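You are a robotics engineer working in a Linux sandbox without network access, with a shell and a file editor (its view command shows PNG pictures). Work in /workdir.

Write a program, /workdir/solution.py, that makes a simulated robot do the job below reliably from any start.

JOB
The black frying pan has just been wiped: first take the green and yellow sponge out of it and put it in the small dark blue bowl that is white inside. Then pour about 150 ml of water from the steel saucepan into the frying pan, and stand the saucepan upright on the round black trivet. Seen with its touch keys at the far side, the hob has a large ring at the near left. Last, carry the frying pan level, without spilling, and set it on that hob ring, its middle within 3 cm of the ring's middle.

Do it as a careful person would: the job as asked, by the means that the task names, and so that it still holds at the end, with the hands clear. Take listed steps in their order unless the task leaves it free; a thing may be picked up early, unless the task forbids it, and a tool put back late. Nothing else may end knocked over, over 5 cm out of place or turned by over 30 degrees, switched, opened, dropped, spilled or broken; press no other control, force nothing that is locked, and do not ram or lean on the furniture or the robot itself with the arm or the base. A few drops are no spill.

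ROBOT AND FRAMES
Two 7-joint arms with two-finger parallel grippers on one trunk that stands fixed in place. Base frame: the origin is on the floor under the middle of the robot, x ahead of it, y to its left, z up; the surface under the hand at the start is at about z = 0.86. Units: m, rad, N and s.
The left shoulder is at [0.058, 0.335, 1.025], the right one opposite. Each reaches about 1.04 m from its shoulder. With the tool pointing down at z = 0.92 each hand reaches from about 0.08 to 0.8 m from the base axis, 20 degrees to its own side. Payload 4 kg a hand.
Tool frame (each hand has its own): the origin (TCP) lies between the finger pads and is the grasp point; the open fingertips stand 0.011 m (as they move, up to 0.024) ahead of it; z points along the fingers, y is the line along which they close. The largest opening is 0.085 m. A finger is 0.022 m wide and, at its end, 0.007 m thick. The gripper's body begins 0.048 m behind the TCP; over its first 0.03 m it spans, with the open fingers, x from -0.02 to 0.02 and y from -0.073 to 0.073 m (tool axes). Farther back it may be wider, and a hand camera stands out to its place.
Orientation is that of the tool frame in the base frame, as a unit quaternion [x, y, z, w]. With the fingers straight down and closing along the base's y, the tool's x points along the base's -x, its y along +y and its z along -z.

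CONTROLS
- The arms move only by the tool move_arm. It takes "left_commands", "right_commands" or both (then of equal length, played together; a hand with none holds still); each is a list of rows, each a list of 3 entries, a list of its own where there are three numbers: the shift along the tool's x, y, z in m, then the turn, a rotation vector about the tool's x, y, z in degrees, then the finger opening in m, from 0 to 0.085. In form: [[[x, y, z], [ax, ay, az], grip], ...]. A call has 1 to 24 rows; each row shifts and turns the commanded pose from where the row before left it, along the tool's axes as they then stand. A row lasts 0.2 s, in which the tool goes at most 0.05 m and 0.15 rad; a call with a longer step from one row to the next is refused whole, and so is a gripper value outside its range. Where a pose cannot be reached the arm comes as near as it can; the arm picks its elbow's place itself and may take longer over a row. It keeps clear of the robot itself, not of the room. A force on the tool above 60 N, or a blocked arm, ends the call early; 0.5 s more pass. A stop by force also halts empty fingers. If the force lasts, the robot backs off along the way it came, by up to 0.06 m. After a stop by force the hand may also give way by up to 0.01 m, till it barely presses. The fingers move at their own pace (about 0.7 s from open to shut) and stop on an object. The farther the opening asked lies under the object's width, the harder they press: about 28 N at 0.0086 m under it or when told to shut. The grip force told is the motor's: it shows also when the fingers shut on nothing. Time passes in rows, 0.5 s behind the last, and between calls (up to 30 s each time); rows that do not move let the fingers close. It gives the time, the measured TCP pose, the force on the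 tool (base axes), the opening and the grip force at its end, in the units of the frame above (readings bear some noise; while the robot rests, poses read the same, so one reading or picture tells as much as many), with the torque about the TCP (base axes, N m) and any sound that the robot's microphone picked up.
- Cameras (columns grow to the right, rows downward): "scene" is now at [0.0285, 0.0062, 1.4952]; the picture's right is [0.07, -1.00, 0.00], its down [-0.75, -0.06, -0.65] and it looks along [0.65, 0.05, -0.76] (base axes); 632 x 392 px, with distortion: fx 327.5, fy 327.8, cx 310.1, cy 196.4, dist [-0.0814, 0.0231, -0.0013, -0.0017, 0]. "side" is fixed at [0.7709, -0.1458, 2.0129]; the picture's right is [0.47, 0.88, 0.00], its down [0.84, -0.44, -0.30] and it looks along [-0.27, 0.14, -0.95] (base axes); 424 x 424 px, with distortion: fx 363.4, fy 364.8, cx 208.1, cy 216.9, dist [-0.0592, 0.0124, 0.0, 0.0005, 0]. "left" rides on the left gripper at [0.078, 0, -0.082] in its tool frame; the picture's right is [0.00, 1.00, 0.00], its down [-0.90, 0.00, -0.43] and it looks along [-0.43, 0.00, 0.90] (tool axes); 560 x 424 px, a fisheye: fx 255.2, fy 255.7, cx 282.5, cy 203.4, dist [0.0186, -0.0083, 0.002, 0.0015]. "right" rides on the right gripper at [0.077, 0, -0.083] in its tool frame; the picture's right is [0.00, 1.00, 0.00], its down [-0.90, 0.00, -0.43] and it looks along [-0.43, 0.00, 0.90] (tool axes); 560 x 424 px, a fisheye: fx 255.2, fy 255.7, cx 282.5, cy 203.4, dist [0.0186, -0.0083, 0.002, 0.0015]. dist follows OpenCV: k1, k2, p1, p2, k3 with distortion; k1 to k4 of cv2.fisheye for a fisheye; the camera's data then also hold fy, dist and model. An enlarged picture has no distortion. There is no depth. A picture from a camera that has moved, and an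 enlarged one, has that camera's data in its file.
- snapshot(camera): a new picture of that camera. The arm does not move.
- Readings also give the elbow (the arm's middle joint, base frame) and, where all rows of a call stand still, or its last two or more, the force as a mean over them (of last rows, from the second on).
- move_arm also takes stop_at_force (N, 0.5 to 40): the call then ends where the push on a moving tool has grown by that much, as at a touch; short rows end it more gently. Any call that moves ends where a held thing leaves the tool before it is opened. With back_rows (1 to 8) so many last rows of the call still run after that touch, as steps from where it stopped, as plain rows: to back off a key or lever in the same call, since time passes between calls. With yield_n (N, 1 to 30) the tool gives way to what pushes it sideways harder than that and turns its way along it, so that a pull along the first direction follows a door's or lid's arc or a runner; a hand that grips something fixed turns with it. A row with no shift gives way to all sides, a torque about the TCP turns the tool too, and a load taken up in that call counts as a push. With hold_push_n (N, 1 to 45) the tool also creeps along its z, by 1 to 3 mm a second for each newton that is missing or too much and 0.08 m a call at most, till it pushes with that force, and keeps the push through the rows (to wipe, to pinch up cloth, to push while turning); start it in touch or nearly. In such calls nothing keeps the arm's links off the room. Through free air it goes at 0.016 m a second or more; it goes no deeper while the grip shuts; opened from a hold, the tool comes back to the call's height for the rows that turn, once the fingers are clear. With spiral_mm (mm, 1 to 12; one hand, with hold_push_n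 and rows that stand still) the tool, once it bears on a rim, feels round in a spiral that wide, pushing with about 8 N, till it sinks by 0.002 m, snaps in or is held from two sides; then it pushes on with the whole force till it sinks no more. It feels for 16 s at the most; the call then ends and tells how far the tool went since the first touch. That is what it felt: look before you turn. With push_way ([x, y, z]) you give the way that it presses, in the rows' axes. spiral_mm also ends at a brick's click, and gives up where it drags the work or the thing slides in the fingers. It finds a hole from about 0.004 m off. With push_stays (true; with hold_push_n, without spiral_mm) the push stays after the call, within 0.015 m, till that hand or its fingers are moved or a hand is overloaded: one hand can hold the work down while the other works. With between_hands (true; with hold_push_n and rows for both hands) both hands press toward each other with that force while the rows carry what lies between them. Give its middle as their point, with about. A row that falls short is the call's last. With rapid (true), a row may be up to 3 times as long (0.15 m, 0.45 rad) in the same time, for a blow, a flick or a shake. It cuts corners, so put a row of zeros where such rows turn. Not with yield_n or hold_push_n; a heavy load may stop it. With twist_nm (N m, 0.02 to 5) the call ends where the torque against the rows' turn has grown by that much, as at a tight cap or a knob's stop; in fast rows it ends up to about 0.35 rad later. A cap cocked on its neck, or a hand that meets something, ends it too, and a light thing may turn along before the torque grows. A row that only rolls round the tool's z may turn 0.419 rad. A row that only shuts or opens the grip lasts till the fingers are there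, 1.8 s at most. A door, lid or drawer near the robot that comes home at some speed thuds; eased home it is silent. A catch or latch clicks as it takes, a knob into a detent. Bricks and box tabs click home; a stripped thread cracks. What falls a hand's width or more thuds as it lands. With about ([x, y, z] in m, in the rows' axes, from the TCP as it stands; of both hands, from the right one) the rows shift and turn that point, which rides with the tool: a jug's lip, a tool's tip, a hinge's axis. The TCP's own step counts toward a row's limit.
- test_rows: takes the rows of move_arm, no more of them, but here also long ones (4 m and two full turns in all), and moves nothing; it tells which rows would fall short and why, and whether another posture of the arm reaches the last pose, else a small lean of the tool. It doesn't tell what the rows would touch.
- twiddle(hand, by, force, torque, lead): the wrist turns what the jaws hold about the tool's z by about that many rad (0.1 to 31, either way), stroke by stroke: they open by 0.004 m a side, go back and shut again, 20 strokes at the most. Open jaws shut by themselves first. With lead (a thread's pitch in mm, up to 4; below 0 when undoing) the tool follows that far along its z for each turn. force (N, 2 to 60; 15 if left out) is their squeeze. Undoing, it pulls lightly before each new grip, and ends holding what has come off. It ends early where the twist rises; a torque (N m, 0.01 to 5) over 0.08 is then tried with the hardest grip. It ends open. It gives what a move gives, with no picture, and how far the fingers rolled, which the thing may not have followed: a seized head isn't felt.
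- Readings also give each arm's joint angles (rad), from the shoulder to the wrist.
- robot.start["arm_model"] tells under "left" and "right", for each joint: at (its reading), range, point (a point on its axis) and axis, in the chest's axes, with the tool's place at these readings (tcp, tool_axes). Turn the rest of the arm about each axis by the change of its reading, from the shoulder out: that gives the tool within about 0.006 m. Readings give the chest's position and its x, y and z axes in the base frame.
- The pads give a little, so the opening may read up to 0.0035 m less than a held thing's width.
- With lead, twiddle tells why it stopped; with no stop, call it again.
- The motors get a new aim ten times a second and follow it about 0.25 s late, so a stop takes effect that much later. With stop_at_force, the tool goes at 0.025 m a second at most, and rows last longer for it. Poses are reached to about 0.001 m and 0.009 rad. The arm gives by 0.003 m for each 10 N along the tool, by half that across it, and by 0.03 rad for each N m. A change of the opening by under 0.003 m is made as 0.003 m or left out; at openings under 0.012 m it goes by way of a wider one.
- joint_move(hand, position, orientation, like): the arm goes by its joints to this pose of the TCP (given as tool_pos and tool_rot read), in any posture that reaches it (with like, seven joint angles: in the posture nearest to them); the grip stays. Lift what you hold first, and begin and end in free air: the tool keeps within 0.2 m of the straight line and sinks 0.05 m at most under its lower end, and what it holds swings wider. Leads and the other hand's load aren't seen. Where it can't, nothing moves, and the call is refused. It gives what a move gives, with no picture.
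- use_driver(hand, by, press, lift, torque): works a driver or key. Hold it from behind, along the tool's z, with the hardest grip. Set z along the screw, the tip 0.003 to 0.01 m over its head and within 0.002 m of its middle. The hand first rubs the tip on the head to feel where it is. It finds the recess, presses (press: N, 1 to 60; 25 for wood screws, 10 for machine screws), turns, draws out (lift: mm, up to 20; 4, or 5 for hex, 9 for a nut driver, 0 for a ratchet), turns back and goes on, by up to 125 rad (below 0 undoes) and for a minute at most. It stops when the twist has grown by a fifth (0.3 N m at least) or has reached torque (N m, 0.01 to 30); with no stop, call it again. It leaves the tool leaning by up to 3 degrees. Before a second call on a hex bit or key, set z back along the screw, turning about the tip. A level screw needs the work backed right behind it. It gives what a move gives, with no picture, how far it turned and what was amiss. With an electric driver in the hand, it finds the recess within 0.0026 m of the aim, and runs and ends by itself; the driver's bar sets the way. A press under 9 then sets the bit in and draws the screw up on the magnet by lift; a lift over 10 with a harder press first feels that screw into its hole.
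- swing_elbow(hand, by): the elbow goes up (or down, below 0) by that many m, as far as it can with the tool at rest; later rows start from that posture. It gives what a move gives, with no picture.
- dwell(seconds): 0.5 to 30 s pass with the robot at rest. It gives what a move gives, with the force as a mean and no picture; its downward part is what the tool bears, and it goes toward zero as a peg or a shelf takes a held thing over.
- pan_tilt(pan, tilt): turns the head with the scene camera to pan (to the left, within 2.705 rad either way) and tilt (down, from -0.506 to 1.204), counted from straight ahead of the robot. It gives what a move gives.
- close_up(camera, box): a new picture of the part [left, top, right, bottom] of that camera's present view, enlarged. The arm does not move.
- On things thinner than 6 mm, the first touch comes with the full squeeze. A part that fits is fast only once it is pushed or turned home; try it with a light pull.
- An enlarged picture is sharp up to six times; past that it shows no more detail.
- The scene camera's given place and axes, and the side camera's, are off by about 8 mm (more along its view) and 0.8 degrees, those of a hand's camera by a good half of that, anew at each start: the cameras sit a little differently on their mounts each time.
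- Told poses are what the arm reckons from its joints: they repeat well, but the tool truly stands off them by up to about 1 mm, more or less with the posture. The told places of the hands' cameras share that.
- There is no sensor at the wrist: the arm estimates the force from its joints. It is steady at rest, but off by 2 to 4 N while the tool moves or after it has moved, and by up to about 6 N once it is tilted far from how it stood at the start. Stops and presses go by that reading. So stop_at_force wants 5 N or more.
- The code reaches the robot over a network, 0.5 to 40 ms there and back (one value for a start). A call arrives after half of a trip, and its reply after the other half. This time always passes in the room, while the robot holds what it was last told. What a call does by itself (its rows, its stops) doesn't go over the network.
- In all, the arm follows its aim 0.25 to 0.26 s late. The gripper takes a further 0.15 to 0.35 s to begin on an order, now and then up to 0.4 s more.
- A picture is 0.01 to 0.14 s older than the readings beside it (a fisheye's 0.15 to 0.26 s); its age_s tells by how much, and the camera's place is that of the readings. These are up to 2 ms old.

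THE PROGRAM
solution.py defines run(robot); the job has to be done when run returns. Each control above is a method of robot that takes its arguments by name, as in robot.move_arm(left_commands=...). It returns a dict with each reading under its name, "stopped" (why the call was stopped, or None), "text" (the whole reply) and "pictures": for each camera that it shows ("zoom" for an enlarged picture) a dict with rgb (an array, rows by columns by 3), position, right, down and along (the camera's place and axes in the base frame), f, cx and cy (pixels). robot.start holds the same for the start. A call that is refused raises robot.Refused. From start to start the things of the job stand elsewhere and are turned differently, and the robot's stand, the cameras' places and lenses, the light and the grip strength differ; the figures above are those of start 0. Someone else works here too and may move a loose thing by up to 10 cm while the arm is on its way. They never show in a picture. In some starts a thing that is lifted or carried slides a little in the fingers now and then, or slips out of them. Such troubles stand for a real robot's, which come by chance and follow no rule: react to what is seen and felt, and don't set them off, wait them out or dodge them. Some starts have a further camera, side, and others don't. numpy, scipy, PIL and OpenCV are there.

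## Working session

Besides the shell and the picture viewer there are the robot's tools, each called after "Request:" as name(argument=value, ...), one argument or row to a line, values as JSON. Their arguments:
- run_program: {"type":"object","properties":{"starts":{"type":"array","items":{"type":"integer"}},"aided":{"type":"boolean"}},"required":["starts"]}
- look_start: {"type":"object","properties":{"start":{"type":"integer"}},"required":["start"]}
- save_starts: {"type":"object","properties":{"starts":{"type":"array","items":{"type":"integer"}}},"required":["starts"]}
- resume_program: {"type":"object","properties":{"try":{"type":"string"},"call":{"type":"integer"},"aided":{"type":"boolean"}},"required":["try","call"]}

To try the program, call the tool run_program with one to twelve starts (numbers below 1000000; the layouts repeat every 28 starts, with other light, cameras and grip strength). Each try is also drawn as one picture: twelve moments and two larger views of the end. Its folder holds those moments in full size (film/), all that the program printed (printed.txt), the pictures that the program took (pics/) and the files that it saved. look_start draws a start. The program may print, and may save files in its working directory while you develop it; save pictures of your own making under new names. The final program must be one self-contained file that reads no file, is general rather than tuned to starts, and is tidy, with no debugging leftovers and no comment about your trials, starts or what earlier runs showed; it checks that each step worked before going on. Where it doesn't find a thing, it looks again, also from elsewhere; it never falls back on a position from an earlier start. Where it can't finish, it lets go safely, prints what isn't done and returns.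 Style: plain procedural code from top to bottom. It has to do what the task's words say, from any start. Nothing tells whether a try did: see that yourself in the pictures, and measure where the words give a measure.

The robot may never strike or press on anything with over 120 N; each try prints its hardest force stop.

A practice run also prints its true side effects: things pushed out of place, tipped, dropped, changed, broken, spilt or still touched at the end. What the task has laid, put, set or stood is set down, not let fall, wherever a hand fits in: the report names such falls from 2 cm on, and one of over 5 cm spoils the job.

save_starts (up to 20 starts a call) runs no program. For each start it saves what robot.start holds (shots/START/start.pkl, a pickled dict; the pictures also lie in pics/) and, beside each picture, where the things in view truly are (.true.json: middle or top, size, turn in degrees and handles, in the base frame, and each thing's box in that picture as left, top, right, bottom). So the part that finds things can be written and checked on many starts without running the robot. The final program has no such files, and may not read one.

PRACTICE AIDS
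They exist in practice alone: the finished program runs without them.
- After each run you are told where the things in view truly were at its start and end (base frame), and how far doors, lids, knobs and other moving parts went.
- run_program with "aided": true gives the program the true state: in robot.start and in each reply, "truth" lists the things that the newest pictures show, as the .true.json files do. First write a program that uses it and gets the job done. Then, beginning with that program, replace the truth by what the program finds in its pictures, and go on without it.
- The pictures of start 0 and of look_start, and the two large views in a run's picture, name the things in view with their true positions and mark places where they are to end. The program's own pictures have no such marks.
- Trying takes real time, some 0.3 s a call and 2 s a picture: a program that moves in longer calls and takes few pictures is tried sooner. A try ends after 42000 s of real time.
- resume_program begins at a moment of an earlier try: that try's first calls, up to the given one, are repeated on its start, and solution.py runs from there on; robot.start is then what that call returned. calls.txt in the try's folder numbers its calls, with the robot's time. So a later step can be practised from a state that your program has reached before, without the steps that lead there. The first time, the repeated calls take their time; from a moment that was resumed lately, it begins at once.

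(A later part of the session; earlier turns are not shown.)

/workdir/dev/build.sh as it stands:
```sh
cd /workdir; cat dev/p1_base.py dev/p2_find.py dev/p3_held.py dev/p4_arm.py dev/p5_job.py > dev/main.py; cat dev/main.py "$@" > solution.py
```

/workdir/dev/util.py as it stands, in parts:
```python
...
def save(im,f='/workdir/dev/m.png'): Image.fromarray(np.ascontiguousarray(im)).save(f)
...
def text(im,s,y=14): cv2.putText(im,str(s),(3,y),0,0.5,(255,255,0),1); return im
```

View /workdir/dev/m.png

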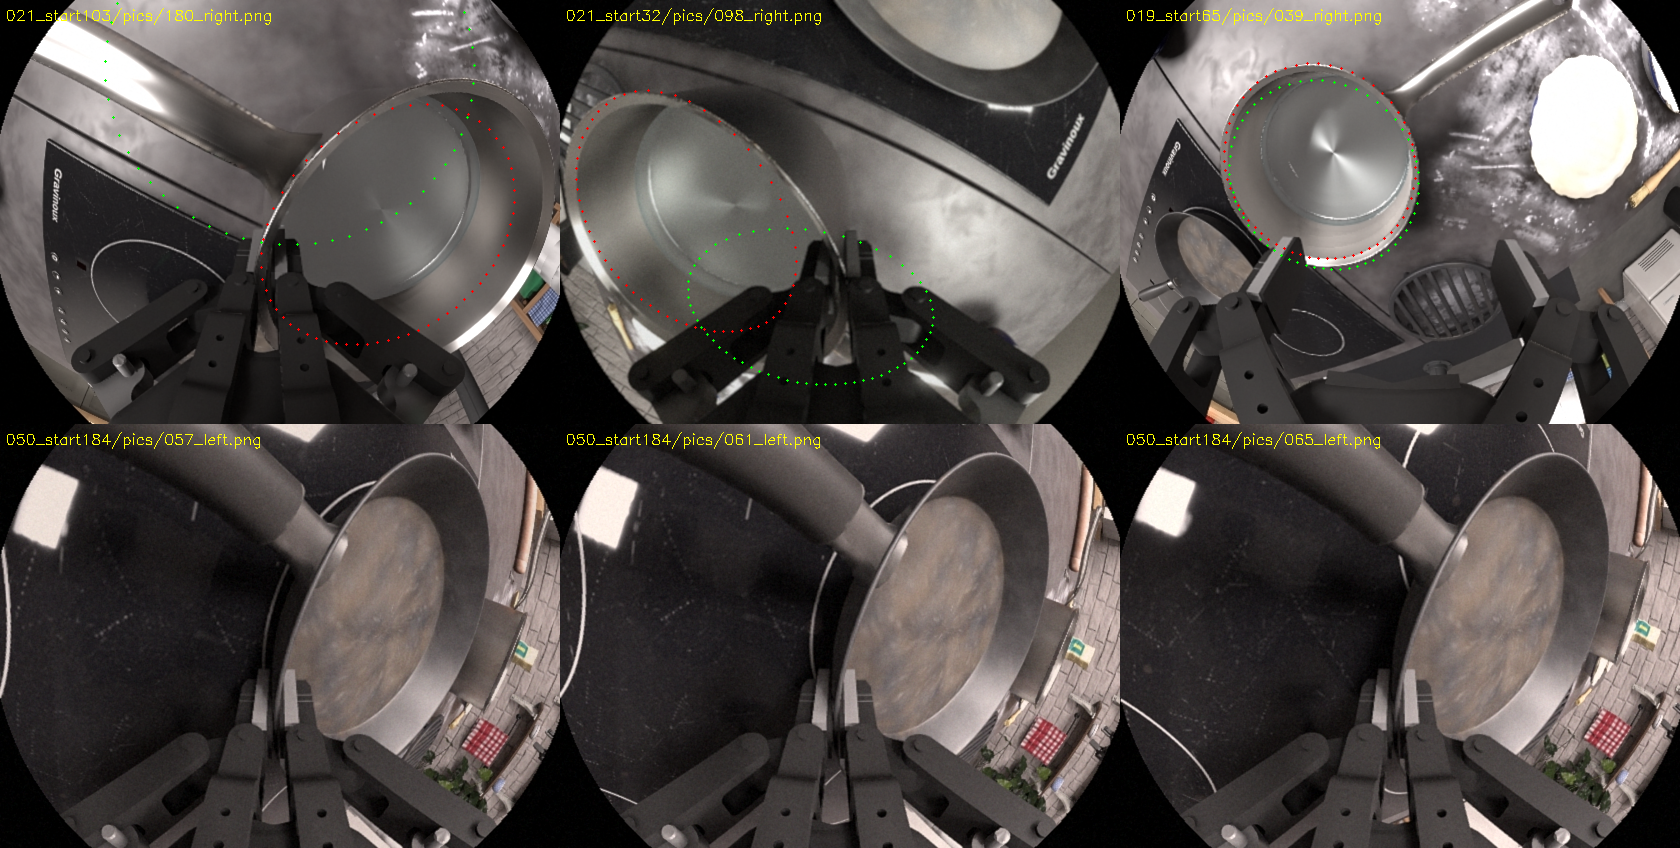

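```bash
cd /workdir && sh dev/build.sh && cp solution.py dev/old/solution_051.py && tail -3 solution.py
```

```text
                attempt(bot, "letting go", action, hand)
    attempt(bot, "clearing the hands", park_both)
    print("Not done: %s." % "; ".join(what for what, _ in steps) if steps else "The job is done.")
```

Request:
run_program(
  starts=[182,187,189,190,191,210,1003,2017,3050,40411,77777,512345],
  aided=false,
)

```text
start 182: the program ran to its end; ended at 311 s after 152 calls; force stops 0; side effects: none; picture: runs/051_start182/film.png
truly, at the start (base frame, m): sponge middle [0.546, 0.074, 0.886]; navy flowered bowl middle [0.958, -0.259, 0.89], turned 35.0 degrees; saucepan middle [0.54, -0.303, 0.909], turned -90.0 degrees; frying pan middle [0.571, 0.145, 0.903], turned 70.0 degrees; trivet top [0.286, -0.211, 0.878], turned 114.0 degrees; hob back right ring top [0.348, 0.37, 0.866], turned 90.0 degrees; trivet middle [0.286, -0.211, 0.869], turned 114.0 degrees; meat pie middle [0.398, -0.472, 0.881], turned 90.0 degrees; hob plus key middle [0.714, 0.172, 0.866], slid to -0.0 (shut 0.0, open 0.002); hob minus key middle [0.714, 0.132, 0.866], slid to -0.0 (shut 0.0, open 0.002); hob power key middle [0.714, 0.092, 0.866], slid to -0.0 (shut 0.0, open 0.002); hob one zone key middle [0.714, 0.232, 0.866], slid to -0.0 (shut 0.0, open 0.002); hob two zone key middle [0.714, 0.272, 0.866], slid to -0.0 (shut 0.0, open 0.002); hob three zone key middle [0.714, 0.312, 0.866], slid to -0.0 (shut 0.0, open 0.002); hob four zone key middle [0.714, 0.352, 0.866], slid to -0.0 (shut 0.0, open 0.002)
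truly, at the end (base frame, m): sponge middle [0.97, -0.258, 0.915]; navy flowered bowl middle [0.958, -0.259, 0.89], turned 34.0 degrees; saucepan middle [0.35, -0.246, 0.927], turned -24.0 degrees; frying pan middle [0.374, 0.441, 0.903], turned 74.0 degrees; trivet top [0.286, -0.211, 0.878], turned 114.0 degrees; hob back right ring top [0.348, 0.37, 0.866], turned 90.0 degrees; meat pie middle [0.397, -0.692, 0.881], turned 90.0 degrees; flour bag middle [0.477, -0.921, 0.946], turned 134.0 degrees; pastry brush middle [0.23, -0.617, 0.869], turned 90.0 degrees; meat pie middle [0.398, -0.472, 0.881], turned 90.0 degrees; glass bowl middle [0.65, -0.8, 0.887], turned 90.0 degrees; dough ball middle [0.438, -1.033, 0.884]
truly, parts that move: hob plus key slides from 0 (shut) to 2 (open) mm: -0 at the start, -0 to -0 on the way, -0 at the end; hob minus key slides from 0 (shut) to 2 (open) mm: -0 at the start, -0 to -0 on the way, -0 at the end; hob power key slides from 0 (shut) to 2 (open) mm: -0 at the start, -0 to -0 on the way, -0 at the end; hob one zone key slides from 0 (shut) to 2 (open) mm: -0 at the start, -0 to -0 on the way, -0 at the end; hob two zone key slides from 0 (shut) to 2 (open) mm: -0 at the start, -0 to -0 on the way, -0 at the end; hob three zone key slides from 0 (shut) to 2 (open) mm: -0 at the start, -0 to -0 on the way, -0 at the end; hob four zone key slides from 0 (shut) to 2 (open) mm: -0 at the start, -0 to -0 on the way, -0 at the end
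Poured 153 ml.
The job is done.

start 187: the program ran to its end; ended at 301 s after 148 calls; force stops 0; side effects: none; picture: runs/051_start187/film.png
truly, at the start (base frame, m): sponge middle [0.596, 0.025, 0.886]; navy flowered bowl middle [0.956, 0.006, 0.89], turned 116.0 degrees; saucepan middle [0.59, -0.353, 0.909], turned -90.0 degrees; frying pan middle [0.621, 0.095, 0.903], turned 70.0 degrees; trivet top [0.343, -0.289, 0.878], turned 48.0 degrees; hob back right ring top [0.398, 0.32, 0.866], turned 90.0 degrees; trivet middle [0.343, -0.289, 0.869], turned 48.0 degrees; hob one zone key middle [0.764, 0.182, 0.866], slid to -0.0 (shut 0.0, open 0.002); hob two zone key middle [0.764, 0.222, 0.866], slid to -0.0 (shut 0.0, open 0.002); hob plus key middle [0.764, 0.122, 0.866], slid to -0.0 (shut 0.0, open 0.002); hob minus key middle [0.764, 0.082, 0.866], slid to -0.0 (shut 0.0, open 0.002)
truly, at the end (base frame, m): sponge middle [0.968, 0.002, 0.915]; navy flowered bowl middle [0.956, 0.006, 0.89], turned 116.0 degrees; saucepan middle [0.419, -0.317, 0.927], turned -24.0 degrees; frying pan middle [0.421, 0.391, 0.903], turned 69.0 degrees; trivet top [0.343, -0.289, 0.878], turned 48.0 degrees; hob back right ring top [0.398, 0.32, 0.866], turned 90.0 degrees; meat pie middle [0.447, -0.742, 0.881], turned 90.0 degrees; pastry brush middle [0.28, -0.667, 0.869], turned 90.0 degrees; meat pie middle [0.448, -0.522, 0.881], turned 90.0 degrees; flour bag middle [0.527, -0.971, 0.946], turned 134.0 degrees
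truly, parts that move: hob one zone key slides from 0 (shut) to 2 (open) mm: -0 at the start, -0 to -0 on the way, -0 at the end; hob two zone key slides from 0 (shut) to 2 (open) mm: -0 at the start, -0 to -0 on the way, -0 at the end; hob plus key slides from 0 (shut) to 2 (open) mm: -0 at the start, -0 to -0 on the way, -0 at the end; hob minus key slides from 0 (shut) to 2 (open) mm: -0 at the start, -0 to -0 on the way, -0 at the end; hob power key slides from 0 (shut) to 2 (open) mm: -0 at the start, -0 to -0 on the way, -0 at the end; hob four zone key slides from 0 (shut) to 2 (open) mm: -0 at the start, -0 to -0 on the way, -0 at the end; hob three zone key slides from 0 (shut) to 2 (open) mm: -0 at the start, -0 to -0 on the way, -0 at the end
Poured 165 ml.
The job is done.

start 189: the program ran to its end; ended at 314 s after 155 calls; force stops 0; side effects: none; picture: runs/051_start189/film.png
truly, at the start (base frame, m): sponge middle [0.596, -0.026, 0.886]; navy flowered bowl middle [0.981, -0.223, 0.89], turned -170.0 degrees; saucepan middle [0.59, -0.403, 0.909], turned -90.0 degrees; frying pan middle [0.621, 0.045, 0.903], turned 70.0 degrees; trivet top [0.347, -0.324, 0.878], turned 138.0 degrees; hob back right ring top [0.398, 0.27, 0.866], turned 90.0 degrees; trivet middle [0.347, -0.324, 0.869], turned 138.0 degrees; hob one zone key middle [0.764, 0.132, 0.866], slid to -0.0 (shut 0.0, open 0.002); hob two zone key middle [0.764, 0.172, 0.866], slid to -0.0 (shut 0.0, open 0.002); meat pie middle [0.448, -0.572, 0.881], turned 90.0 degrees; hob three zone key middle [0.764, 0.212, 0.866], slid to -0.0 (shut 0.0, open 0.002); hob plus key middle [0.764, 0.072, 0.866], slid to -0.0 (shut 0.0, open 0.002); hob four zone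 key middle [0.764, 0.252, 0.866], slid to -0.0 (shut 0.0, open 0.002); hob minus key middle [0.764, 0.032, 0.866], slid to -0.0 (shut 0.0, open 0.002); hob power key middle [0.764, -0.008, 0.866], slid to -0.0 (shut 0.0, open 0.002)
truly, at the end (base frame, m): sponge middle [0.991, -0.222, 0.914]; navy flowered bowl middle [0.981, -0.223, 0.89], turned -170.0 degrees; saucepan middle [0.427, -0.351, 0.927], turned -24.0 degrees; frying pan middle [0.424, 0.341, 0.903], turned 69.0 degrees; trivet top [0.347, -0.324, 0.878], turned 138.0 degrees; hob back right ring top [0.398, 0.27, 0.866], turned 90.0 degrees; pastry brush middle [0.28, -0.717, 0.869], turned 90.0 degrees; meat pie middle [0.447, -0.792, 0.881], turned 90.0 degrees; meat pie middle [0.448, -0.572, 0.881], turned 90.0 degrees; flour bag middle [0.527, -1.021, 0.946], turned 134.0 degrees
truly, parts that move: hob one zone key slides from 0 (shut) to 2 (open) mm: -0 at the start, -0 to -0 on the way, -0 at the end; hob two zone key slides from 0 (shut) to 2 (open) mm: -0 at the start, -0 to -0 on the way, -0 at the end; hob three zone key slides from 0 (shut) to 2 (open) mm: -0 at the start, -0 to -0 on the way, -0 at the end; hob plus key slides from 0 (shut) to 2 (open) mm: -0 at the start, -0 to -0 on the way, -0 at the end; hob four zone key slides from 0 (shut) to 2 (open) mm: -0 at the start, -0 to -0 on the way, -0 at the end; hob minus key slides from 0 (shut) to 2 (open) mm: -0 at the start, -0 to -0 on the way, -0 at the end; hob power key slides from 0 (shut) to 2 (open) mm: -0 at the start, -0 to -0 on the way, -0 at the end
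Poured 147 ml.
The job is done.

start 190: the program ran to its end; ended at 315 s after 157 calls; force stops 0; side effects: none; picture: runs/051_start190/film.png
truly, at the start (base frame, m): sponge middle [0.596, 0.024, 0.886]; navy flowered bowl middle [0.978, -0.033, 0.89], turned 41.0 degrees; saucepan middle [0.752, -0.381, 0.909], turned 28.0 degrees; frying pan middle [0.621, 0.095, 0.903], turned 70.0 degrees; trivet top [0.311, -0.245, 0.878], turned 96.0 degrees; hob back right ring top [0.398, 0.32, 0.866], turned 90.0 degrees; trivet middle [0.311, -0.245, 0.869], turned 96.0 degrees; meat pie middle [0.448, -0.522, 0.881], turned 90.0 degrees
truly, at the end (base frame, m): sponge middle [0.991, -0.028, 0.915]; navy flowered bowl middle [0.978, -0.033, 0.89], turned 41.0 degrees; saucepan middle [0.395, -0.267, 0.927], turned -23.0 degrees; frying pan middle [0.421, 0.391, 0.903], turned 67.0 degrees; trivet top [0.311, -0.245, 0.878], turned 96.0 degrees; hob back right ring top [0.398, 0.32, 0.866], turned 90.0 degrees; meat pie middle [0.447, -0.742, 0.881], turned 90.0 degrees; pastry brush middle [0.28, -0.667, 0.869], turned 90.0 degrees; meat pie middle [0.448, -0.522, 0.881], turned 90.0 degrees; flour bag middle [0.527, -0.971, 0.946], turned 134.0 degrees
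truly, parts that move: hob minus key slides from 0 (shut) to 2 (open) mm: -0 at the start, -0 to -0 on the way, -0 at the end; hob plus key slides from 0 (shut) to 2 (open) mm: -0 at the start, -0 to -0 on the way, -0 at the end; hob one zone key slides from 0 (shut) to 2 (open) mm: -0 at the start, -0 to -0 on the way, -0 at the end; hob two zone key slides from 0 (shut) to 2 (open) mm: -0 at the start, -0 to -0 on the way, -0 at the end; hob power key slides from 0 (shut) to 2 (open) mm: -0 at the start, -0 to -0 on the way, -0 at the end; hob three zone key slides from 0 (shut) to 2 (open) mm: -0 at the start, -0 to -0 on the way, -0 at the end; hob four zone key slides from 0 (shut) to 2 (open) mm: -0 at the start, -0 to -0 on the way, -0 at the end
Poured 152 ml.
The job is done.

start 191: the program ran to its end; ended at 311 s after 152 calls; force stops 0; side effects: none; picture: runs/051_start191/film.png
truly, at the start (base frame, m): sponge middle [0.596, 0.075, 0.886]; navy flowered bowl middle [0.832, -0.252, 0.89], turned -138.0 degrees; saucepan middle [0.59, -0.303, 0.909], turned -90.0 degrees; frying pan middle [0.621, 0.145, 0.903], turned 70.0 degrees; trivet top [0.354, -0.252, 0.878], turned 30.0 degrees; hob back right ring top [0.398, 0.37, 0.866], turned 90.0 degrees; trivet middle [0.354, -0.252, 0.869], turned 30.0 degrees; hob minus key middle [0.764, 0.132, 0.866], slid to -0.0 (shut 0.0, open 0.002); hob plus key middle [0.764, 0.172, 0.866], slid to -0.0 (shut 0.0, open 0.002); hob power key middle [0.764, 0.092, 0.866], slid to -0.0 (shut 0.0, open 0.002); hob one zone key middle [0.764, 0.232, 0.866], slid to -0.0 (shut 0.0, open 0.002); hob two zone key middle [0.764, 0.272, 0.866], slid to -0.0 (shut 0.0, open 0.002);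 meat pie middle [0.448, -0.472, 0.881], turned 90.0 degrees; hob three zone key middle [0.764, 0.312, 0.866], slid to -0.0 (shut 0.0, open 0.002)
truly, at the end (base frame, m): sponge middle [0.842, -0.26, 0.915]; navy flowered bowl middle [0.832, -0.252, 0.89], turned -138.0 degrees; saucepan middle [0.433, -0.294, 0.927], turned -26.0 degrees; frying pan middle [0.421, 0.435, 0.903], turned 73.0 degrees; trivet top [0.354, -0.252, 0.878], turned 30.0 degrees; hob back right ring top [0.398, 0.37, 0.866], turned 90.0 degrees; meat pie middle [0.447, -0.692, 0.881], turned 90.0 degrees; pastry brush middle [0.28, -0.617, 0.869], turned 90.0 degrees; flour bag middle [0.527, -0.921, 0.946], turned 134.0 degrees; meat pie middle [0.448, -0.472, 0.881], turned 90.0 degrees; dough ball middle [0.488, -1.033, 0.884]
truly, parts that move: hob minus key slides from 0 (shut) to 2 (open) mm: -0 at the start, -0 to -0 on the way, -0 at the end; hob plus key slides from 0 (shut) to 2 (open) mm: -0 at the start, -0 to -0 on the way, -0 at the end; hob power key slides from 0 (shut) to 2 (open) mm: -0 at the start, -0 to -0 on the way, -0 at the end; hob one zone key slides from 0 (shut) to 2 (open) mm: -0 at the start, -0 to -0 on the way, -0 at the end; hob two zone key slides from 0 (shut) to 2 (open) mm: -0 at the start, -0 to -0 on the way, -0 at the end; hob three zone key slides from 0 (shut) to 2 (open) mm: -0 at the start, -0 to -0 on the way, -0 at the end; hob four zone key slides from 0 (shut) to 2 (open) mm: -0 at the start, -0 to -0 on the way, -0 at the end
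Poured 156 ml.
The job is done.

start 210: the program ran to its end; ended at 333 s after 166 calls; force stops 0; side effects: none; picture: runs/051_start210/film.png
truly, at the start (base frame, m): sponge middle [0.546, 0.074, 0.886]; navy flowered bowl middle [0.958, -0.259, 0.89], turned 35.0 degrees; saucepan middle [0.54, -0.303, 0.909], turned -90.0 degrees; frying pan middle [0.571, 0.145, 0.903], turned 70.0 degrees; trivet top [0.286, -0.211, 0.878], turned 114.0 degrees; hob back right ring top [0.348, 0.37, 0.866], turned 90.0 degrees; trivet middle [0.286, -0.211, 0.869], turned 114.0 degrees; meat pie middle [0.398, -0.472, 0.881], turned 90.0 degrees; hob minus key middle [0.714, 0.132, 0.866], slid to -0.0 (shut 0.0, open 0.002); hob plus key middle [0.714, 0.172, 0.866], slid to -0.0 (shut 0.0, open 0.002); hob power key middle [0.714, 0.092, 0.866], slid to -0.0 (shut 0.0, open 0.002); hob one zone key middle [0.714, 0.232, 0.866], slid to -0.0 (shut 0.0, open 0.002); hob two zone key middle [0.714, 0.272, 0.866], slid to -0.0 (shut 0.0, open 0.002); hob three zone key middle [0.714, 0.312, 0.866], slid to -0.0 (shut 0.0, open 0.002); hob four zone key middle [0.714, 0.352, 0.866], slid to -0.0 (shut 0.0, open 0.002)
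truly, at the end (base frame, m): sponge middle [0.971, -0.257, 0.915]; navy flowered bowl middle [0.958, -0.259, 0.89], turned 34.0 degrees; saucepan middle [0.365, -0.237, 0.927], turned -24.0 degrees; frying pan middle [0.376, 0.434, 0.903], turned 67.0 degrees; trivet top [0.286, -0.211, 0.878], turned 114.0 degrees; hob back right ring top [0.348, 0.37, 0.866], turned 90.0 degrees; meat pie middle [0.397, -0.692, 0.881], turned 90.0 degrees; flour bag middle [0.477, -0.921, 0.946], turned 134.0 degrees; pastry brush middle [0.23, -0.617, 0.869], turned 90.0 degrees; meat pie middle [0.398, -0.472, 0.881], turned 90.0 degrees; glass bowl middle [0.65, -0.8, 0.887], turned 90.0 degrees; dough ball middle [0.438, -1.033, 0.884]
truly, parts that move: hob minus key slides from 0 (shut) to 2 (open) mm: -0 at the start, -0 to -0 on the way, -0 at the end; hob plus key slides from 0 (shut) to 2 (open) mm: -0 at the start, -0 to -0 on the way, -0 at the end; hob power key slides from 0 (shut) to 2 (open) mm: -0 at the start, -0 to -0 on the way, -0 at the end; hob one zone key slides from 0 (shut) to 2 (open) mm: -0 at the start, -0 to -0 on the way, -0 at the end; hob two zone key slides from 0 (shut) to 2 (open) mm: -0 at the start, -0 to -0 on the way, -0 at the end; hob three zone key slides from 0 (shut) to 2 (open) mm: -0 at the start, -0 to -0 on the way, -0 at the end; hob four zone key slides from 0 (shut) to 2 (open) mm: -0 at the start, -0 to -0 on the way, -0 at the end
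While pouring the water: the frying pan has slid too far in the fingers.
Poured 155 ml.
The job is done.

start 1003: the program ran to its end; ended at 312 s after 151 calls; force stops 0; side effects: none; picture: runs/051_start1003/film.png
truly, at the start (base frame, m): sponge middle [0.596, 0.074, 0.886]; navy flowered bowl middle [0.832, -0.252, 0.89], turned -138.0 degrees; saucepan middle [0.59, -0.303, 0.909], turned -90.0 degrees; frying pan middle [0.621, 0.145, 0.903], turned 70.0 degrees; trivet top [0.354, -0.252, 0.878], turned 30.0 degrees; hob back right ring top [0.398, 0.37, 0.866], turned 90.0 degrees; trivet middle [0.354, -0.252, 0.869], turned 30.0 degrees; hob plus key middle [0.764, 0.172, 0.866], slid to -0.0 (shut 0.0, open 0.002); hob minus key middle [0.764, 0.132, 0.866], slid to -0.0 (shut 0.0, open 0.002)
truly, at the end (base frame, m): sponge middle [0.841, -0.261, 0.915]; navy flowered bowl middle [0.832, -0.252, 0.89], turned -138.0 degrees; saucepan middle [0.431, -0.288, 0.927], turned -26.0 degrees; frying pan middle [0.428, 0.436, 0.903], turned 70.0 degrees; trivet top [0.354, -0.252, 0.878], turned 30.0 degrees; hob back right ring top [0.398, 0.37, 0.866], turned 90.0 degrees; meat pie middle [0.447, -0.692, 0.881], turned 90.0 degrees; pastry brush middle [0.28, -0.617, 0.869], turned 90.0 degrees; flour bag middle [0.527, -0.921, 0.946], turned 134.0 degrees; meat pie middle [0.448, -0.472, 0.881], turned 90.0 degrees; dough ball middle [0.488, -1.033, 0.884]
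truly, parts that move: hob plus key slides from 0 (shut) to 2 (open) mm: -0 at the start, -0 to -0 on the way, -0 at the end; hob minus key slides from 0 (shut) to 2 (open) mm: -0 at the start, -0 to -0 on the way, -0 at the end; hob power key slides from 0 (shut) to 2 (open) mm: -0 at the start, -0 to -0 on the way, -0 at the end; hob three zone key slides from 0 (shut) to 2 (open) mm: -0 at the start, -0 to -0 on the way, -0 at the end; hob four zone key slides from 0 (shut) to 2 (open) mm: -0 at the start, -0 to -0 on the way, -0 at the end; hob two zone key slides from 0 (shut) to 2 (open) mm: -0 at the start, -0 to -0 on the way, -0 at the end; hob one zone key slides from 0 (shut) to 2 (open) mm: -0 at the start, -0 to -0 on the way, -0 at the end
Poured 164 ml.
The job is done.

start 2017: the program ran to its end; ended at 312 s after 156 calls; force stops 0; side effects: none; picture: runs/051_start2017/film.png
truly, at the start (base frame, m): sponge middle [0.596, 0.074, 0.886]; navy flowered bowl middle [0.952, -0.038, 0.89], turned -144.0 degrees; saucepan middle [0.77, -0.329, 0.909], turned 18.0 degrees; frying pan middle [0.621, 0.145, 0.903], turned 70.0 degrees; trivet top [0.326, -0.199, 0.878], turned 13.0 degrees; hob back right ring top [0.398, 0.37, 0.866], turned 90.0 degrees; trivet middle [0.326, -0.199, 0.869], turned 13.0 degrees; meat pie middle [0.448, -0.472, 0.881], turned 90.0 degrees
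truly, at the end (base frame, m): sponge middle [0.963, -0.044, 0.914]; navy flowered bowl middle [0.952, -0.038, 0.89], turned -144.0 degrees; saucepan middle [0.396, -0.235, 0.927], turned -24.0 degrees; frying pan middle [0.425, 0.446, 0.903], turned 71.0 degrees; trivet top [0.326, -0.199, 0.878], turned 13.0 degrees; hob back right ring top [0.398, 0.37, 0.866], turned 90.0 degrees; meat pie middle [0.447, -0.692, 0.881], turned 90.0 degrees; pastry brush middle [0.28, -0.617, 0.869], turned 90.0 degrees; flour bag middle [0.527, -0.921, 0.946], turned 134.0 degrees; meat pie middle [0.448, -0.472, 0.881], turned 90.0 degrees; dough ball middle [0.488, -1.033, 0.884]
truly, parts that move: hob one zone key slides from 0 (shut) to 2 (open) mm: -0 at the start, -0 to -0 on the way, -0 at the end; hob two zone key slides from 0 (shut) to 2 (open) mm: -0 at the start, -0 to -0 on the way, -0 at the end; hob three zone key slides from 0 (shut) to 2 (open) mm: -0 at the start, -0 to -0 on the way, -0 at the end; hob four zone key slides from 0 (shut) to 2 (open) mm: -0 at the start, -0 to -0 on the way, -0 at the end; hob power key slides from 0 (shut) to 2 (open) mm: -0 at the start, -0 to -0 on the way, -0 at the end; hob minus key slides from 0 (shut) to 2 (open) mm: -0 at the start, -0 to -0 on the way, -0 at the end; hob plus key slides from 0 (shut) to 2 (open) mm: -0 at the start, -0 to -0 on the way, -0 at the end
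Poured 146 ml.
The job is done.

start 3050: the program ran to its end; ended at 307 s after 147 calls; force stops 0; side effects: none; picture: runs/051_start3050/film.png
truly, at the start (base frame, m): sponge middle [0.596, 0.025, 0.886]; navy flowered bowl middle [0.917, -0.236, 0.89], turned 88.0 degrees; saucepan middle [0.59, -0.353, 0.909], turned -90.0 degrees; frying pan middle [0.621, 0.095, 0.903], turned 70.0 degrees; trivet top [0.372, -0.257, 0.878], turned 92.0 degrees; hob back right ring top [0.398, 0.32, 0.866], turned 90.0 degrees; trivet middle [0.372, -0.257, 0.869], turned 92.0 degrees; hob one zone key middle [0.764, 0.182, 0.866], slid to -0.0 (shut 0.0, open 0.002); hob plus key middle [0.764, 0.122, 0.866], slid to -0.0 (shut 0.0, open 0.002); hob two zone key middle [0.764, 0.222, 0.866], slid to -0.0 (shut 0.0, open 0.002); hob minus key middle [0.764, 0.082, 0.866], slid to -0.0 (shut 0.0, open 0.002); hob three zone key middle [0.764, 0.262, 0.866], slid to -0.0 (shut 0.0, open 0.002); hob power key middle [0.764, 0.042, 0.866], slid to -0.0 (shut 0.0, open 0.002); hob four zone key middle [0.764, 0.302, 0.866], slid to -0.0 (shut 0.0, open 0.002)
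truly, at the end (base frame, m): sponge middle [0.929, -0.234, 0.915]; navy flowered bowl middle [0.917, -0.236, 0.89], turned 88.0 degrees; saucepan middle [0.45, -0.292, 0.927], turned -24.0 degrees; frying pan middle [0.428, 0.39, 0.903], turned 72.0 degrees; trivet top [0.372, -0.257, 0.878], turned 92.0 degrees; hob back right ring top [0.398, 0.32, 0.866], turned 90.0 degrees; meat pie middle [0.447, -0.742, 0.881], turned 90.0 degrees; pastry brush middle [0.28, -0.667, 0.869], turned 90.0 degrees; meat pie middle [0.448, -0.522, 0.881], turned 90.0 degrees; flour bag middle [0.527, -0.971, 0.946], turned 134.0 degrees
truly, parts that move: hob one zone key slides from 0 (shut) to 2 (open) mm: -0 at the start, -0 to -0 on the way, -0 at the end; hob plus key slides from 0 (shut) to 2 (open) mm: -0 at the start, -0 to -0 on the way, -0 at the end; hob two zone key slides from 0 (shut) to 2 (open) mm: -0 at the start, -0 to -0 on the way, -0 at the end; hob minus key slides from 0 (shut) to 2 (open) mm: -0 at the start, -0 to -0 on the way, -0 at the end; hob three zone key slides from 0 (shut) to 2 (open) mm: -0 at the start, -0 to -0 on the way, -0 at the end; hob power key slides from 0 (shut) to 2 (open) mm: -0 at the start, -0 to -0 on the way, -0 at the end; hob four zone key slides from 0 (shut) to 2 (open) mm: -0 at the start, -0 to -0 on the way, -0 at the end
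Poured 152 ml.
The job is done.

start 40411: the program ran to its end; ended at 316 s after 150 calls; force stops 0; side effects: none; picture: runs/051_start40411/film.png
truly, at the start (base frame, m): sponge middle [0.646, 0.025, 0.886]; navy flowered bowl middle [0.963, -0.33, 0.89], turned 71.0 degrees; saucepan middle [0.64, -0.353, 0.909], turned -90.0 degrees; frying pan middle [0.671, 0.095, 0.903], turned 70.0 degrees; trivet top [0.423, -0.274, 0.878], turned 8.0 degrees; hob back right ring top [0.448, 0.32, 0.866], turned 90.0 degrees; trivet middle [0.423, -0.274, 0.869], turned 8.0 degrees; hob plus key middle [0.814, 0.122, 0.866], slid to -0.0 (shut 0.0, open 0.002); hob minus key middle [0.814, 0.082, 0.866], slid to -0.0 (shut 0.0, open 0.002)
truly, at the end (base frame, m): sponge middle [0.976, -0.329, 0.915]; navy flowered bowl middle [0.963, -0.33, 0.89], turned 71.0 degrees; saucepan middle [0.499, -0.315, 0.927], turned -26.0 degrees; frying pan middle [0.473, 0.399, 0.903], turned 75.0 degrees; trivet top [0.423, -0.274, 0.878], turned 8.0 degrees; hob back right ring top [0.448, 0.32, 0.866], turned 90.0 degrees; pastry brush middle [0.33, -0.667, 0.869], turned 90.0 degrees; meat pie middle [0.497, -0.742, 0.881], turned 90.0 degrees; meat pie middle [0.498, -0.522, 0.881], turned 90.0 degrees; flour bag middle [0.577, -0.971, 0.946], turned 134.0 degrees
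truly, parts that move: hob plus key slides from 0 (shut) to 2 (open) mm: -0 at the start, -0 to -0 on the way, -0 at the end; hob minus key slides from 0 (shut) to 2 (open) mm: -0 at the start, -0 to -0 on the way, -0 at the end; hob one zone key slides from 0 (shut) to 2 (open) mm: -0 at the start, -0 to -0 on the way, -0 at the end; hob power key slides from 0 (shut) to 2 (open) mm: -0 at the start, -0 to -0 on the way, -0 at the end; hob two zone key slides from 0 (shut) to 2 (open) mm: -0 at the start, -0 to -0 on the way, -0 at the end; hob three zone key slides from 0 (shut) to 2 (open) mm: -0 at the start, -0 to -0 on the way, -0 at the end; hob four zone key slides from 0 (shut) to 2 (open) mm: -0 at the start, -0 to -0 on the way, -0 at the end
Poured 151 ml.
The job is done.

start 77777: the program ran to its end; ended at 316 s after 152 calls; force stops 0; side effects: none; picture: runs/051_start77777/film.png
truly, at the start (base frame, m): sponge middle [0.596, -0.025, 0.886]; navy flowered bowl middle [0.981, -0.223, 0.89], turned -170.0 degrees; saucepan middle [0.59, -0.403, 0.909], turned -90.0 degrees; frying pan middle [0.621, 0.045, 0.903], turned 70.0 degrees; trivet top [0.347, -0.324, 0.878], turned 138.0 degrees; hob back right ring top [0.398, 0.27, 0.866], turned 90.0 degrees; trivet middle [0.347, -0.324, 0.869], turned 138.0 degrees; hob one zone key middle [0.764, 0.132, 0.866], slid to -0.0 (shut 0.0, open 0.002); hob two zone key middle [0.764, 0.172, 0.866], slid to -0.0 (shut 0.0, open 0.002); hob plus key middle [0.764, 0.072, 0.866], slid to -0.0 (shut 0.0, open 0.002); hob three zone key middle [0.764, 0.212, 0.866], slid to -0.0 (shut 0.0, open 0.002); hob minus key middle [0.764, 0.032, 0.866], slid to -0.0 (shut 0.0, open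 0.002); hob four zone key middle [0.764, 0.252, 0.866], slid to -0.0 (shut 0.0, open 0.002); hob power key middle [0.764, -0.008, 0.866], slid to -0.0 (shut 0.0, open 0.002)
truly, at the end (base frame, m): sponge middle [0.996, -0.222, 0.916]; navy flowered bowl middle [0.981, -0.223, 0.89], turned -170.0 degrees; saucepan middle [0.426, -0.366, 0.927], turned -24.0 degrees; frying pan middle [0.432, 0.35, 0.903], turned 77.0 degrees; trivet top [0.347, -0.324, 0.878], turned 138.0 degrees; hob back right ring top [0.398, 0.27, 0.866], turned 90.0 degrees; pastry brush middle [0.28, -0.717, 0.869], turned 90.0 degrees; meat pie middle [0.447, -0.792, 0.881], turned 90.0 degrees; meat pie middle [0.448, -0.572, 0.881], turned 90.0 degrees; flour bag middle [0.527, -1.021, 0.946], turned 134.0 degrees
truly, parts that move: hob one zone key slides from 0 (shut) to 2 (open) mm: -0 at the start, -0 to -0 on the way, -0 at the end; hob two zone key slides from 0 (shut) to 2 (open) mm: -0 at the start, -0 to -0 on the way, -0 at the end; hob plus key slides from 0 (shut) to 2 (open) mm: -0 at the start, -0 to -0 on the way, -0 at the end; hob three zone key slides from 0 (shut) to 2 (open) mm: -0 at the start, -0 to -0 on the way, -0 at the end; hob minus key slides from 0 (shut) to 2 (open) mm: -0 at the start, -0 to -0 on the way, -0 at the end; hob four zone key slides from 0 (shut) to 2 (open) mm: -0 at the start, -0 to -0 on the way, -0 at the end; hob power key slides from 0 (shut) to 2 (open) mm: -0 at the start, -0 to -0 on the way, -0 at the end
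Poured 154 ml.
The job is done.

start 512345: the program ran to its end; ended at 313 s after 154 calls; force stops 0; side effects: none; picture: runs/051_start512345/film.png
truly, at the start (base frame, m): sponge middle [0.596, 0.075, 0.886]; navy flowered bowl middle [0.952, -0.038, 0.89], turned -144.0 degrees; saucepan middle [0.77, -0.329, 0.909], turned 18.0 degrees; frying pan middle [0.621, 0.145, 0.903], turned 70.0 degrees; trivet top [0.326, -0.199, 0.878], turned 13.0 degrees; hob back right ring top [0.398, 0.37, 0.866], turned 90.0 degrees; trivet middle [0.326, -0.199, 0.869], turned 13.0 degrees; hob minus key middle [0.764, 0.132, 0.866], slid to -0.0 (shut 0.0, open 0.002); hob one zone key middle [0.764, 0.232, 0.866], slid to -0.0 (shut 0.0, open 0.002); hob two zone key middle [0.764, 0.272, 0.866], slid to -0.0 (shut 0.0, open 0.002)
truly, at the end (base frame, m): sponge middle [0.962, -0.041, 0.914]; navy flowered bowl middle [0.952, -0.038, 0.89], turned -144.0 degrees; saucepan middle [0.407, -0.233, 0.927], turned -24.0 degrees; frying pan middle [0.423, 0.435, 0.903], turned 71.0 degrees; trivet top [0.326, -0.199, 0.878], turned 13.0 degrees; hob back right ring top [0.398, 0.37, 0.866], turned 90.0 degrees; meat pie middle [0.447, -0.692, 0.881], turned 90.0 degrees; pastry brush middle [0.28, -0.617, 0.869], turned 90.0 degrees; flour bag middle [0.527, -0.921, 0.946], turned 134.0 degrees; meat pie middle [0.448, -0.472, 0.881], turned 90.0 degrees; dough ball middle [0.488, -1.033, 0.884]
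truly, parts that move: hob minus key slides from 0 (shut) to 2 (open) mm: -0 at the start, -0 to -0 on the way, -0 at the end; hob one zone key slides from 0 (shut) to 2 (open) mm: -0 at the start, -0 to -0 on the way, -0 at the end; hob two zone key slides from 0 (shut) to 2 (open) mm: -0 at the start, -0 to -0 on the way, -0 at the end; hob three zone key slides from 0 (shut) to 2 (open) mm: -0 at the start, -0 to -0 on the way, -0 at the end; hob power key slides from 0 (shut) to 2 (open) mm: -0 at the start, -0 to -0 on the way, -0 at the end; hob plus key slides from 0 (shut) to 2 (open) mm: -0 at the start, -0 to -0 on the way, -0 at the end; hob four zone key slides from 0 (shut) to 2 (open) mm: -0 at the start, -0 to -0 on the way, -0 at the end
Poured 154 ml.
The job is done.
```

```bash
cd /workdir && cmp solution.py runs/051_start187/solution.py && echo "same file as tested" && grep -c "open(\|truth\|pickle" solution.py; python3 - <<'E'
import numpy as np, glob
from PIL import Image, ImageDraw
D={182:((0.35,-0.246,-24),(0.286,-0.211),(0.374,0.441,74),(0.348,0.37)),
187:((0.419,-0.317,-24),(0.343,-0.289),(0.421,0.391,69),(0.398,0.32)),
189:((0.427,-0.351,-24),(0.347,-0.324),(0.424,0.341,69),(0.398,0.27)),
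190:((0.395,-0.267,-23),(0.311,-0.245),(0.421,0.391,67),(0.398,0.32)),
191:((0.433,-0.294,-26),(0.354,-0.252),(0.421,0.435,73),(0.398,0.37)),
210:((0.365,-0.237,-24),(0.286,-0.211),(0.376,0.434,67),(0.348,0.37)),
1003:((0.431,-0.288,-26),(0.354,-0.252),(0.428,0.436,70),(0.398,0.37)),
2017:((0.396,-0.235,-24),(0.326,-0.199),(0.425,0.446,71),(0.398,0.37)),
3050:((0.45,-0.292,-24),(0.372,-0.257),(0.428,0.39,72),(0.398,0.32)),
40411:((0.499,-0.315,-26),(0.423,-0.274),(0.473,0.399,75),(0.448,0.32)),
77777:((0.426,-0.366,-24),(0.347,-0.324),(0.432,0.35,77),(0.398,0.27)),
512345:((0.407,-0.233,-24),(0.326,-0.199),(0.423,0.435,71),(0.398,0.37))}
h=lambda a:np.array([np.cos(np.radians(a)),np.sin(np.radians(a))])
M=Image.new('RGB',(1800,1500))
for n,(k,(p,t,f,r)) in enumerate(D.items()):
    print(k,'pot-trivet %.1f cm'%(100*np.hypot(*(p[:2]-0.083*h(p[2])-t))),'pan-ring %.1f cm'%(100*np.hypot(*(f[:2]-0.0745*h(f[2])-r))))
    im=Image.open(sorted(glob.glob(f'runs/051_start{k}/film/*.png'))[-1]).convert('RGB'); w,H=im.size
    im=im.crop((int(.05*w),int(.15*H),int(.82*w),int(.92*H))).resize((600,375),Image.LANCZOS)
    ImageDraw.Draw(im).text((5,5),str(k),fill='yellow'); M.paste(im,(n%3*600,n//3*375))
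M.save('dev/ends051.png')
E
```

```text
same file as tested
0
182 pot-trivet 1.2 cm pan-ring 0.5 cm
187 pot-trivet 0.6 cm pan-ring 0.4 cm
189 pot-trivet 0.8 cm pan-ring 0.2 cm
190 pot-trivet 1.3 cm pan-ring 0.7 cm
191 pot-trivet 0.7 cm pan-ring 0.6 cm
210 pot-trivet 0.8 cm pan-ring 0.5 cm
1003 pot-trivet 0.2 cm pan-ring 0.6 cm
2017 pot-trivet 0.6 cm pan-ring 0.6 cm
3050 pot-trivet 0.3 cm pan-ring 0.7 cm
40411 pot-trivet 0.5 cm pan-ring 0.9 cm
77777 pot-trivet 0.9 cm pan-ring 1.9 cm
512345 pot-trivet 0.5 cm pan-ring 0.5 cm
```

View /workdir/dev/ends051.png

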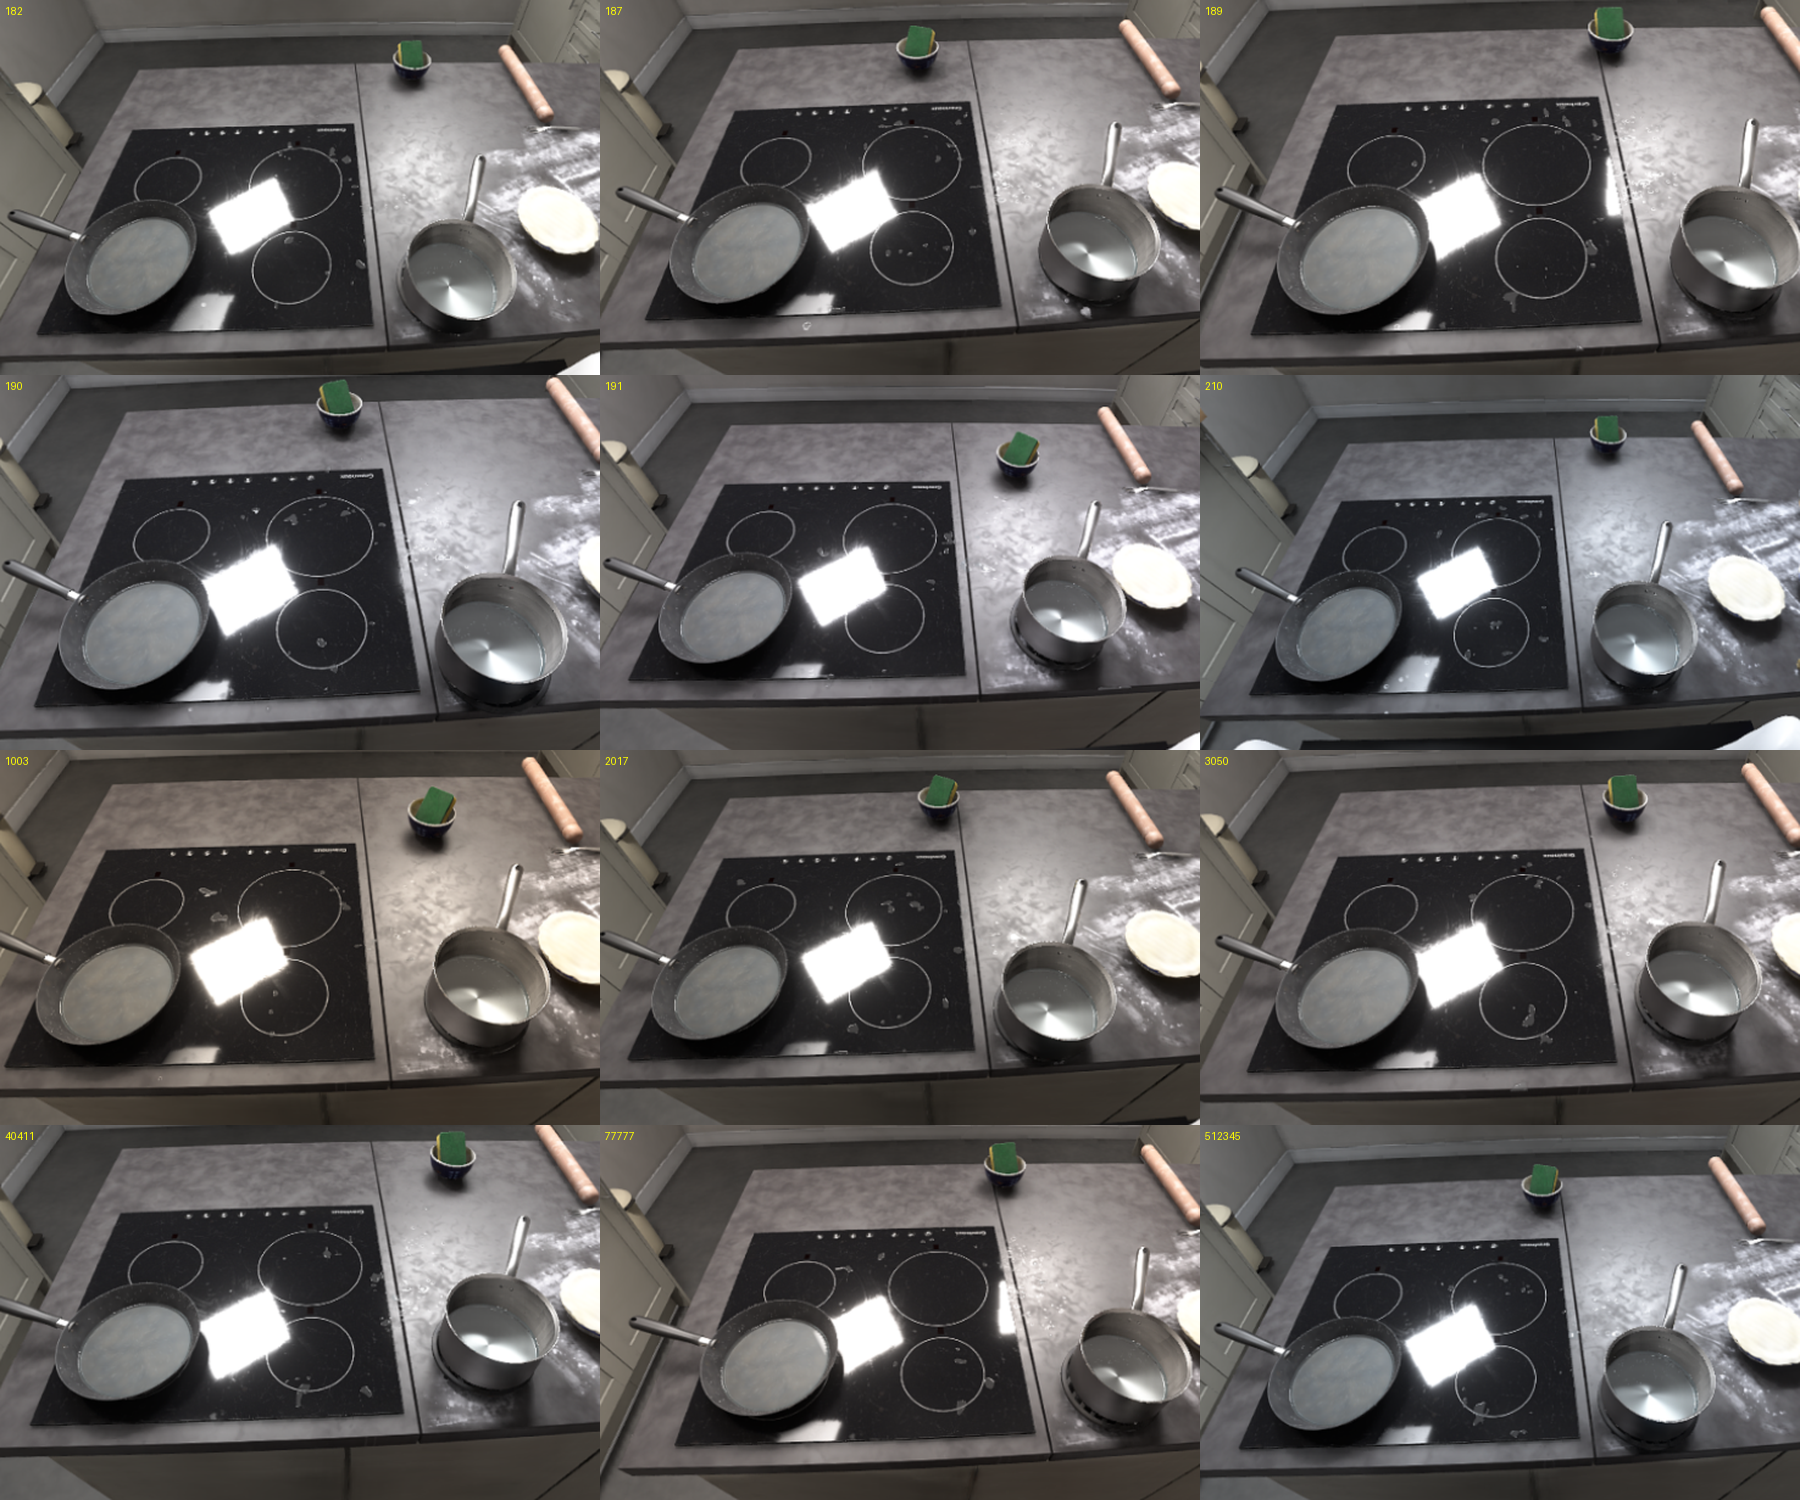

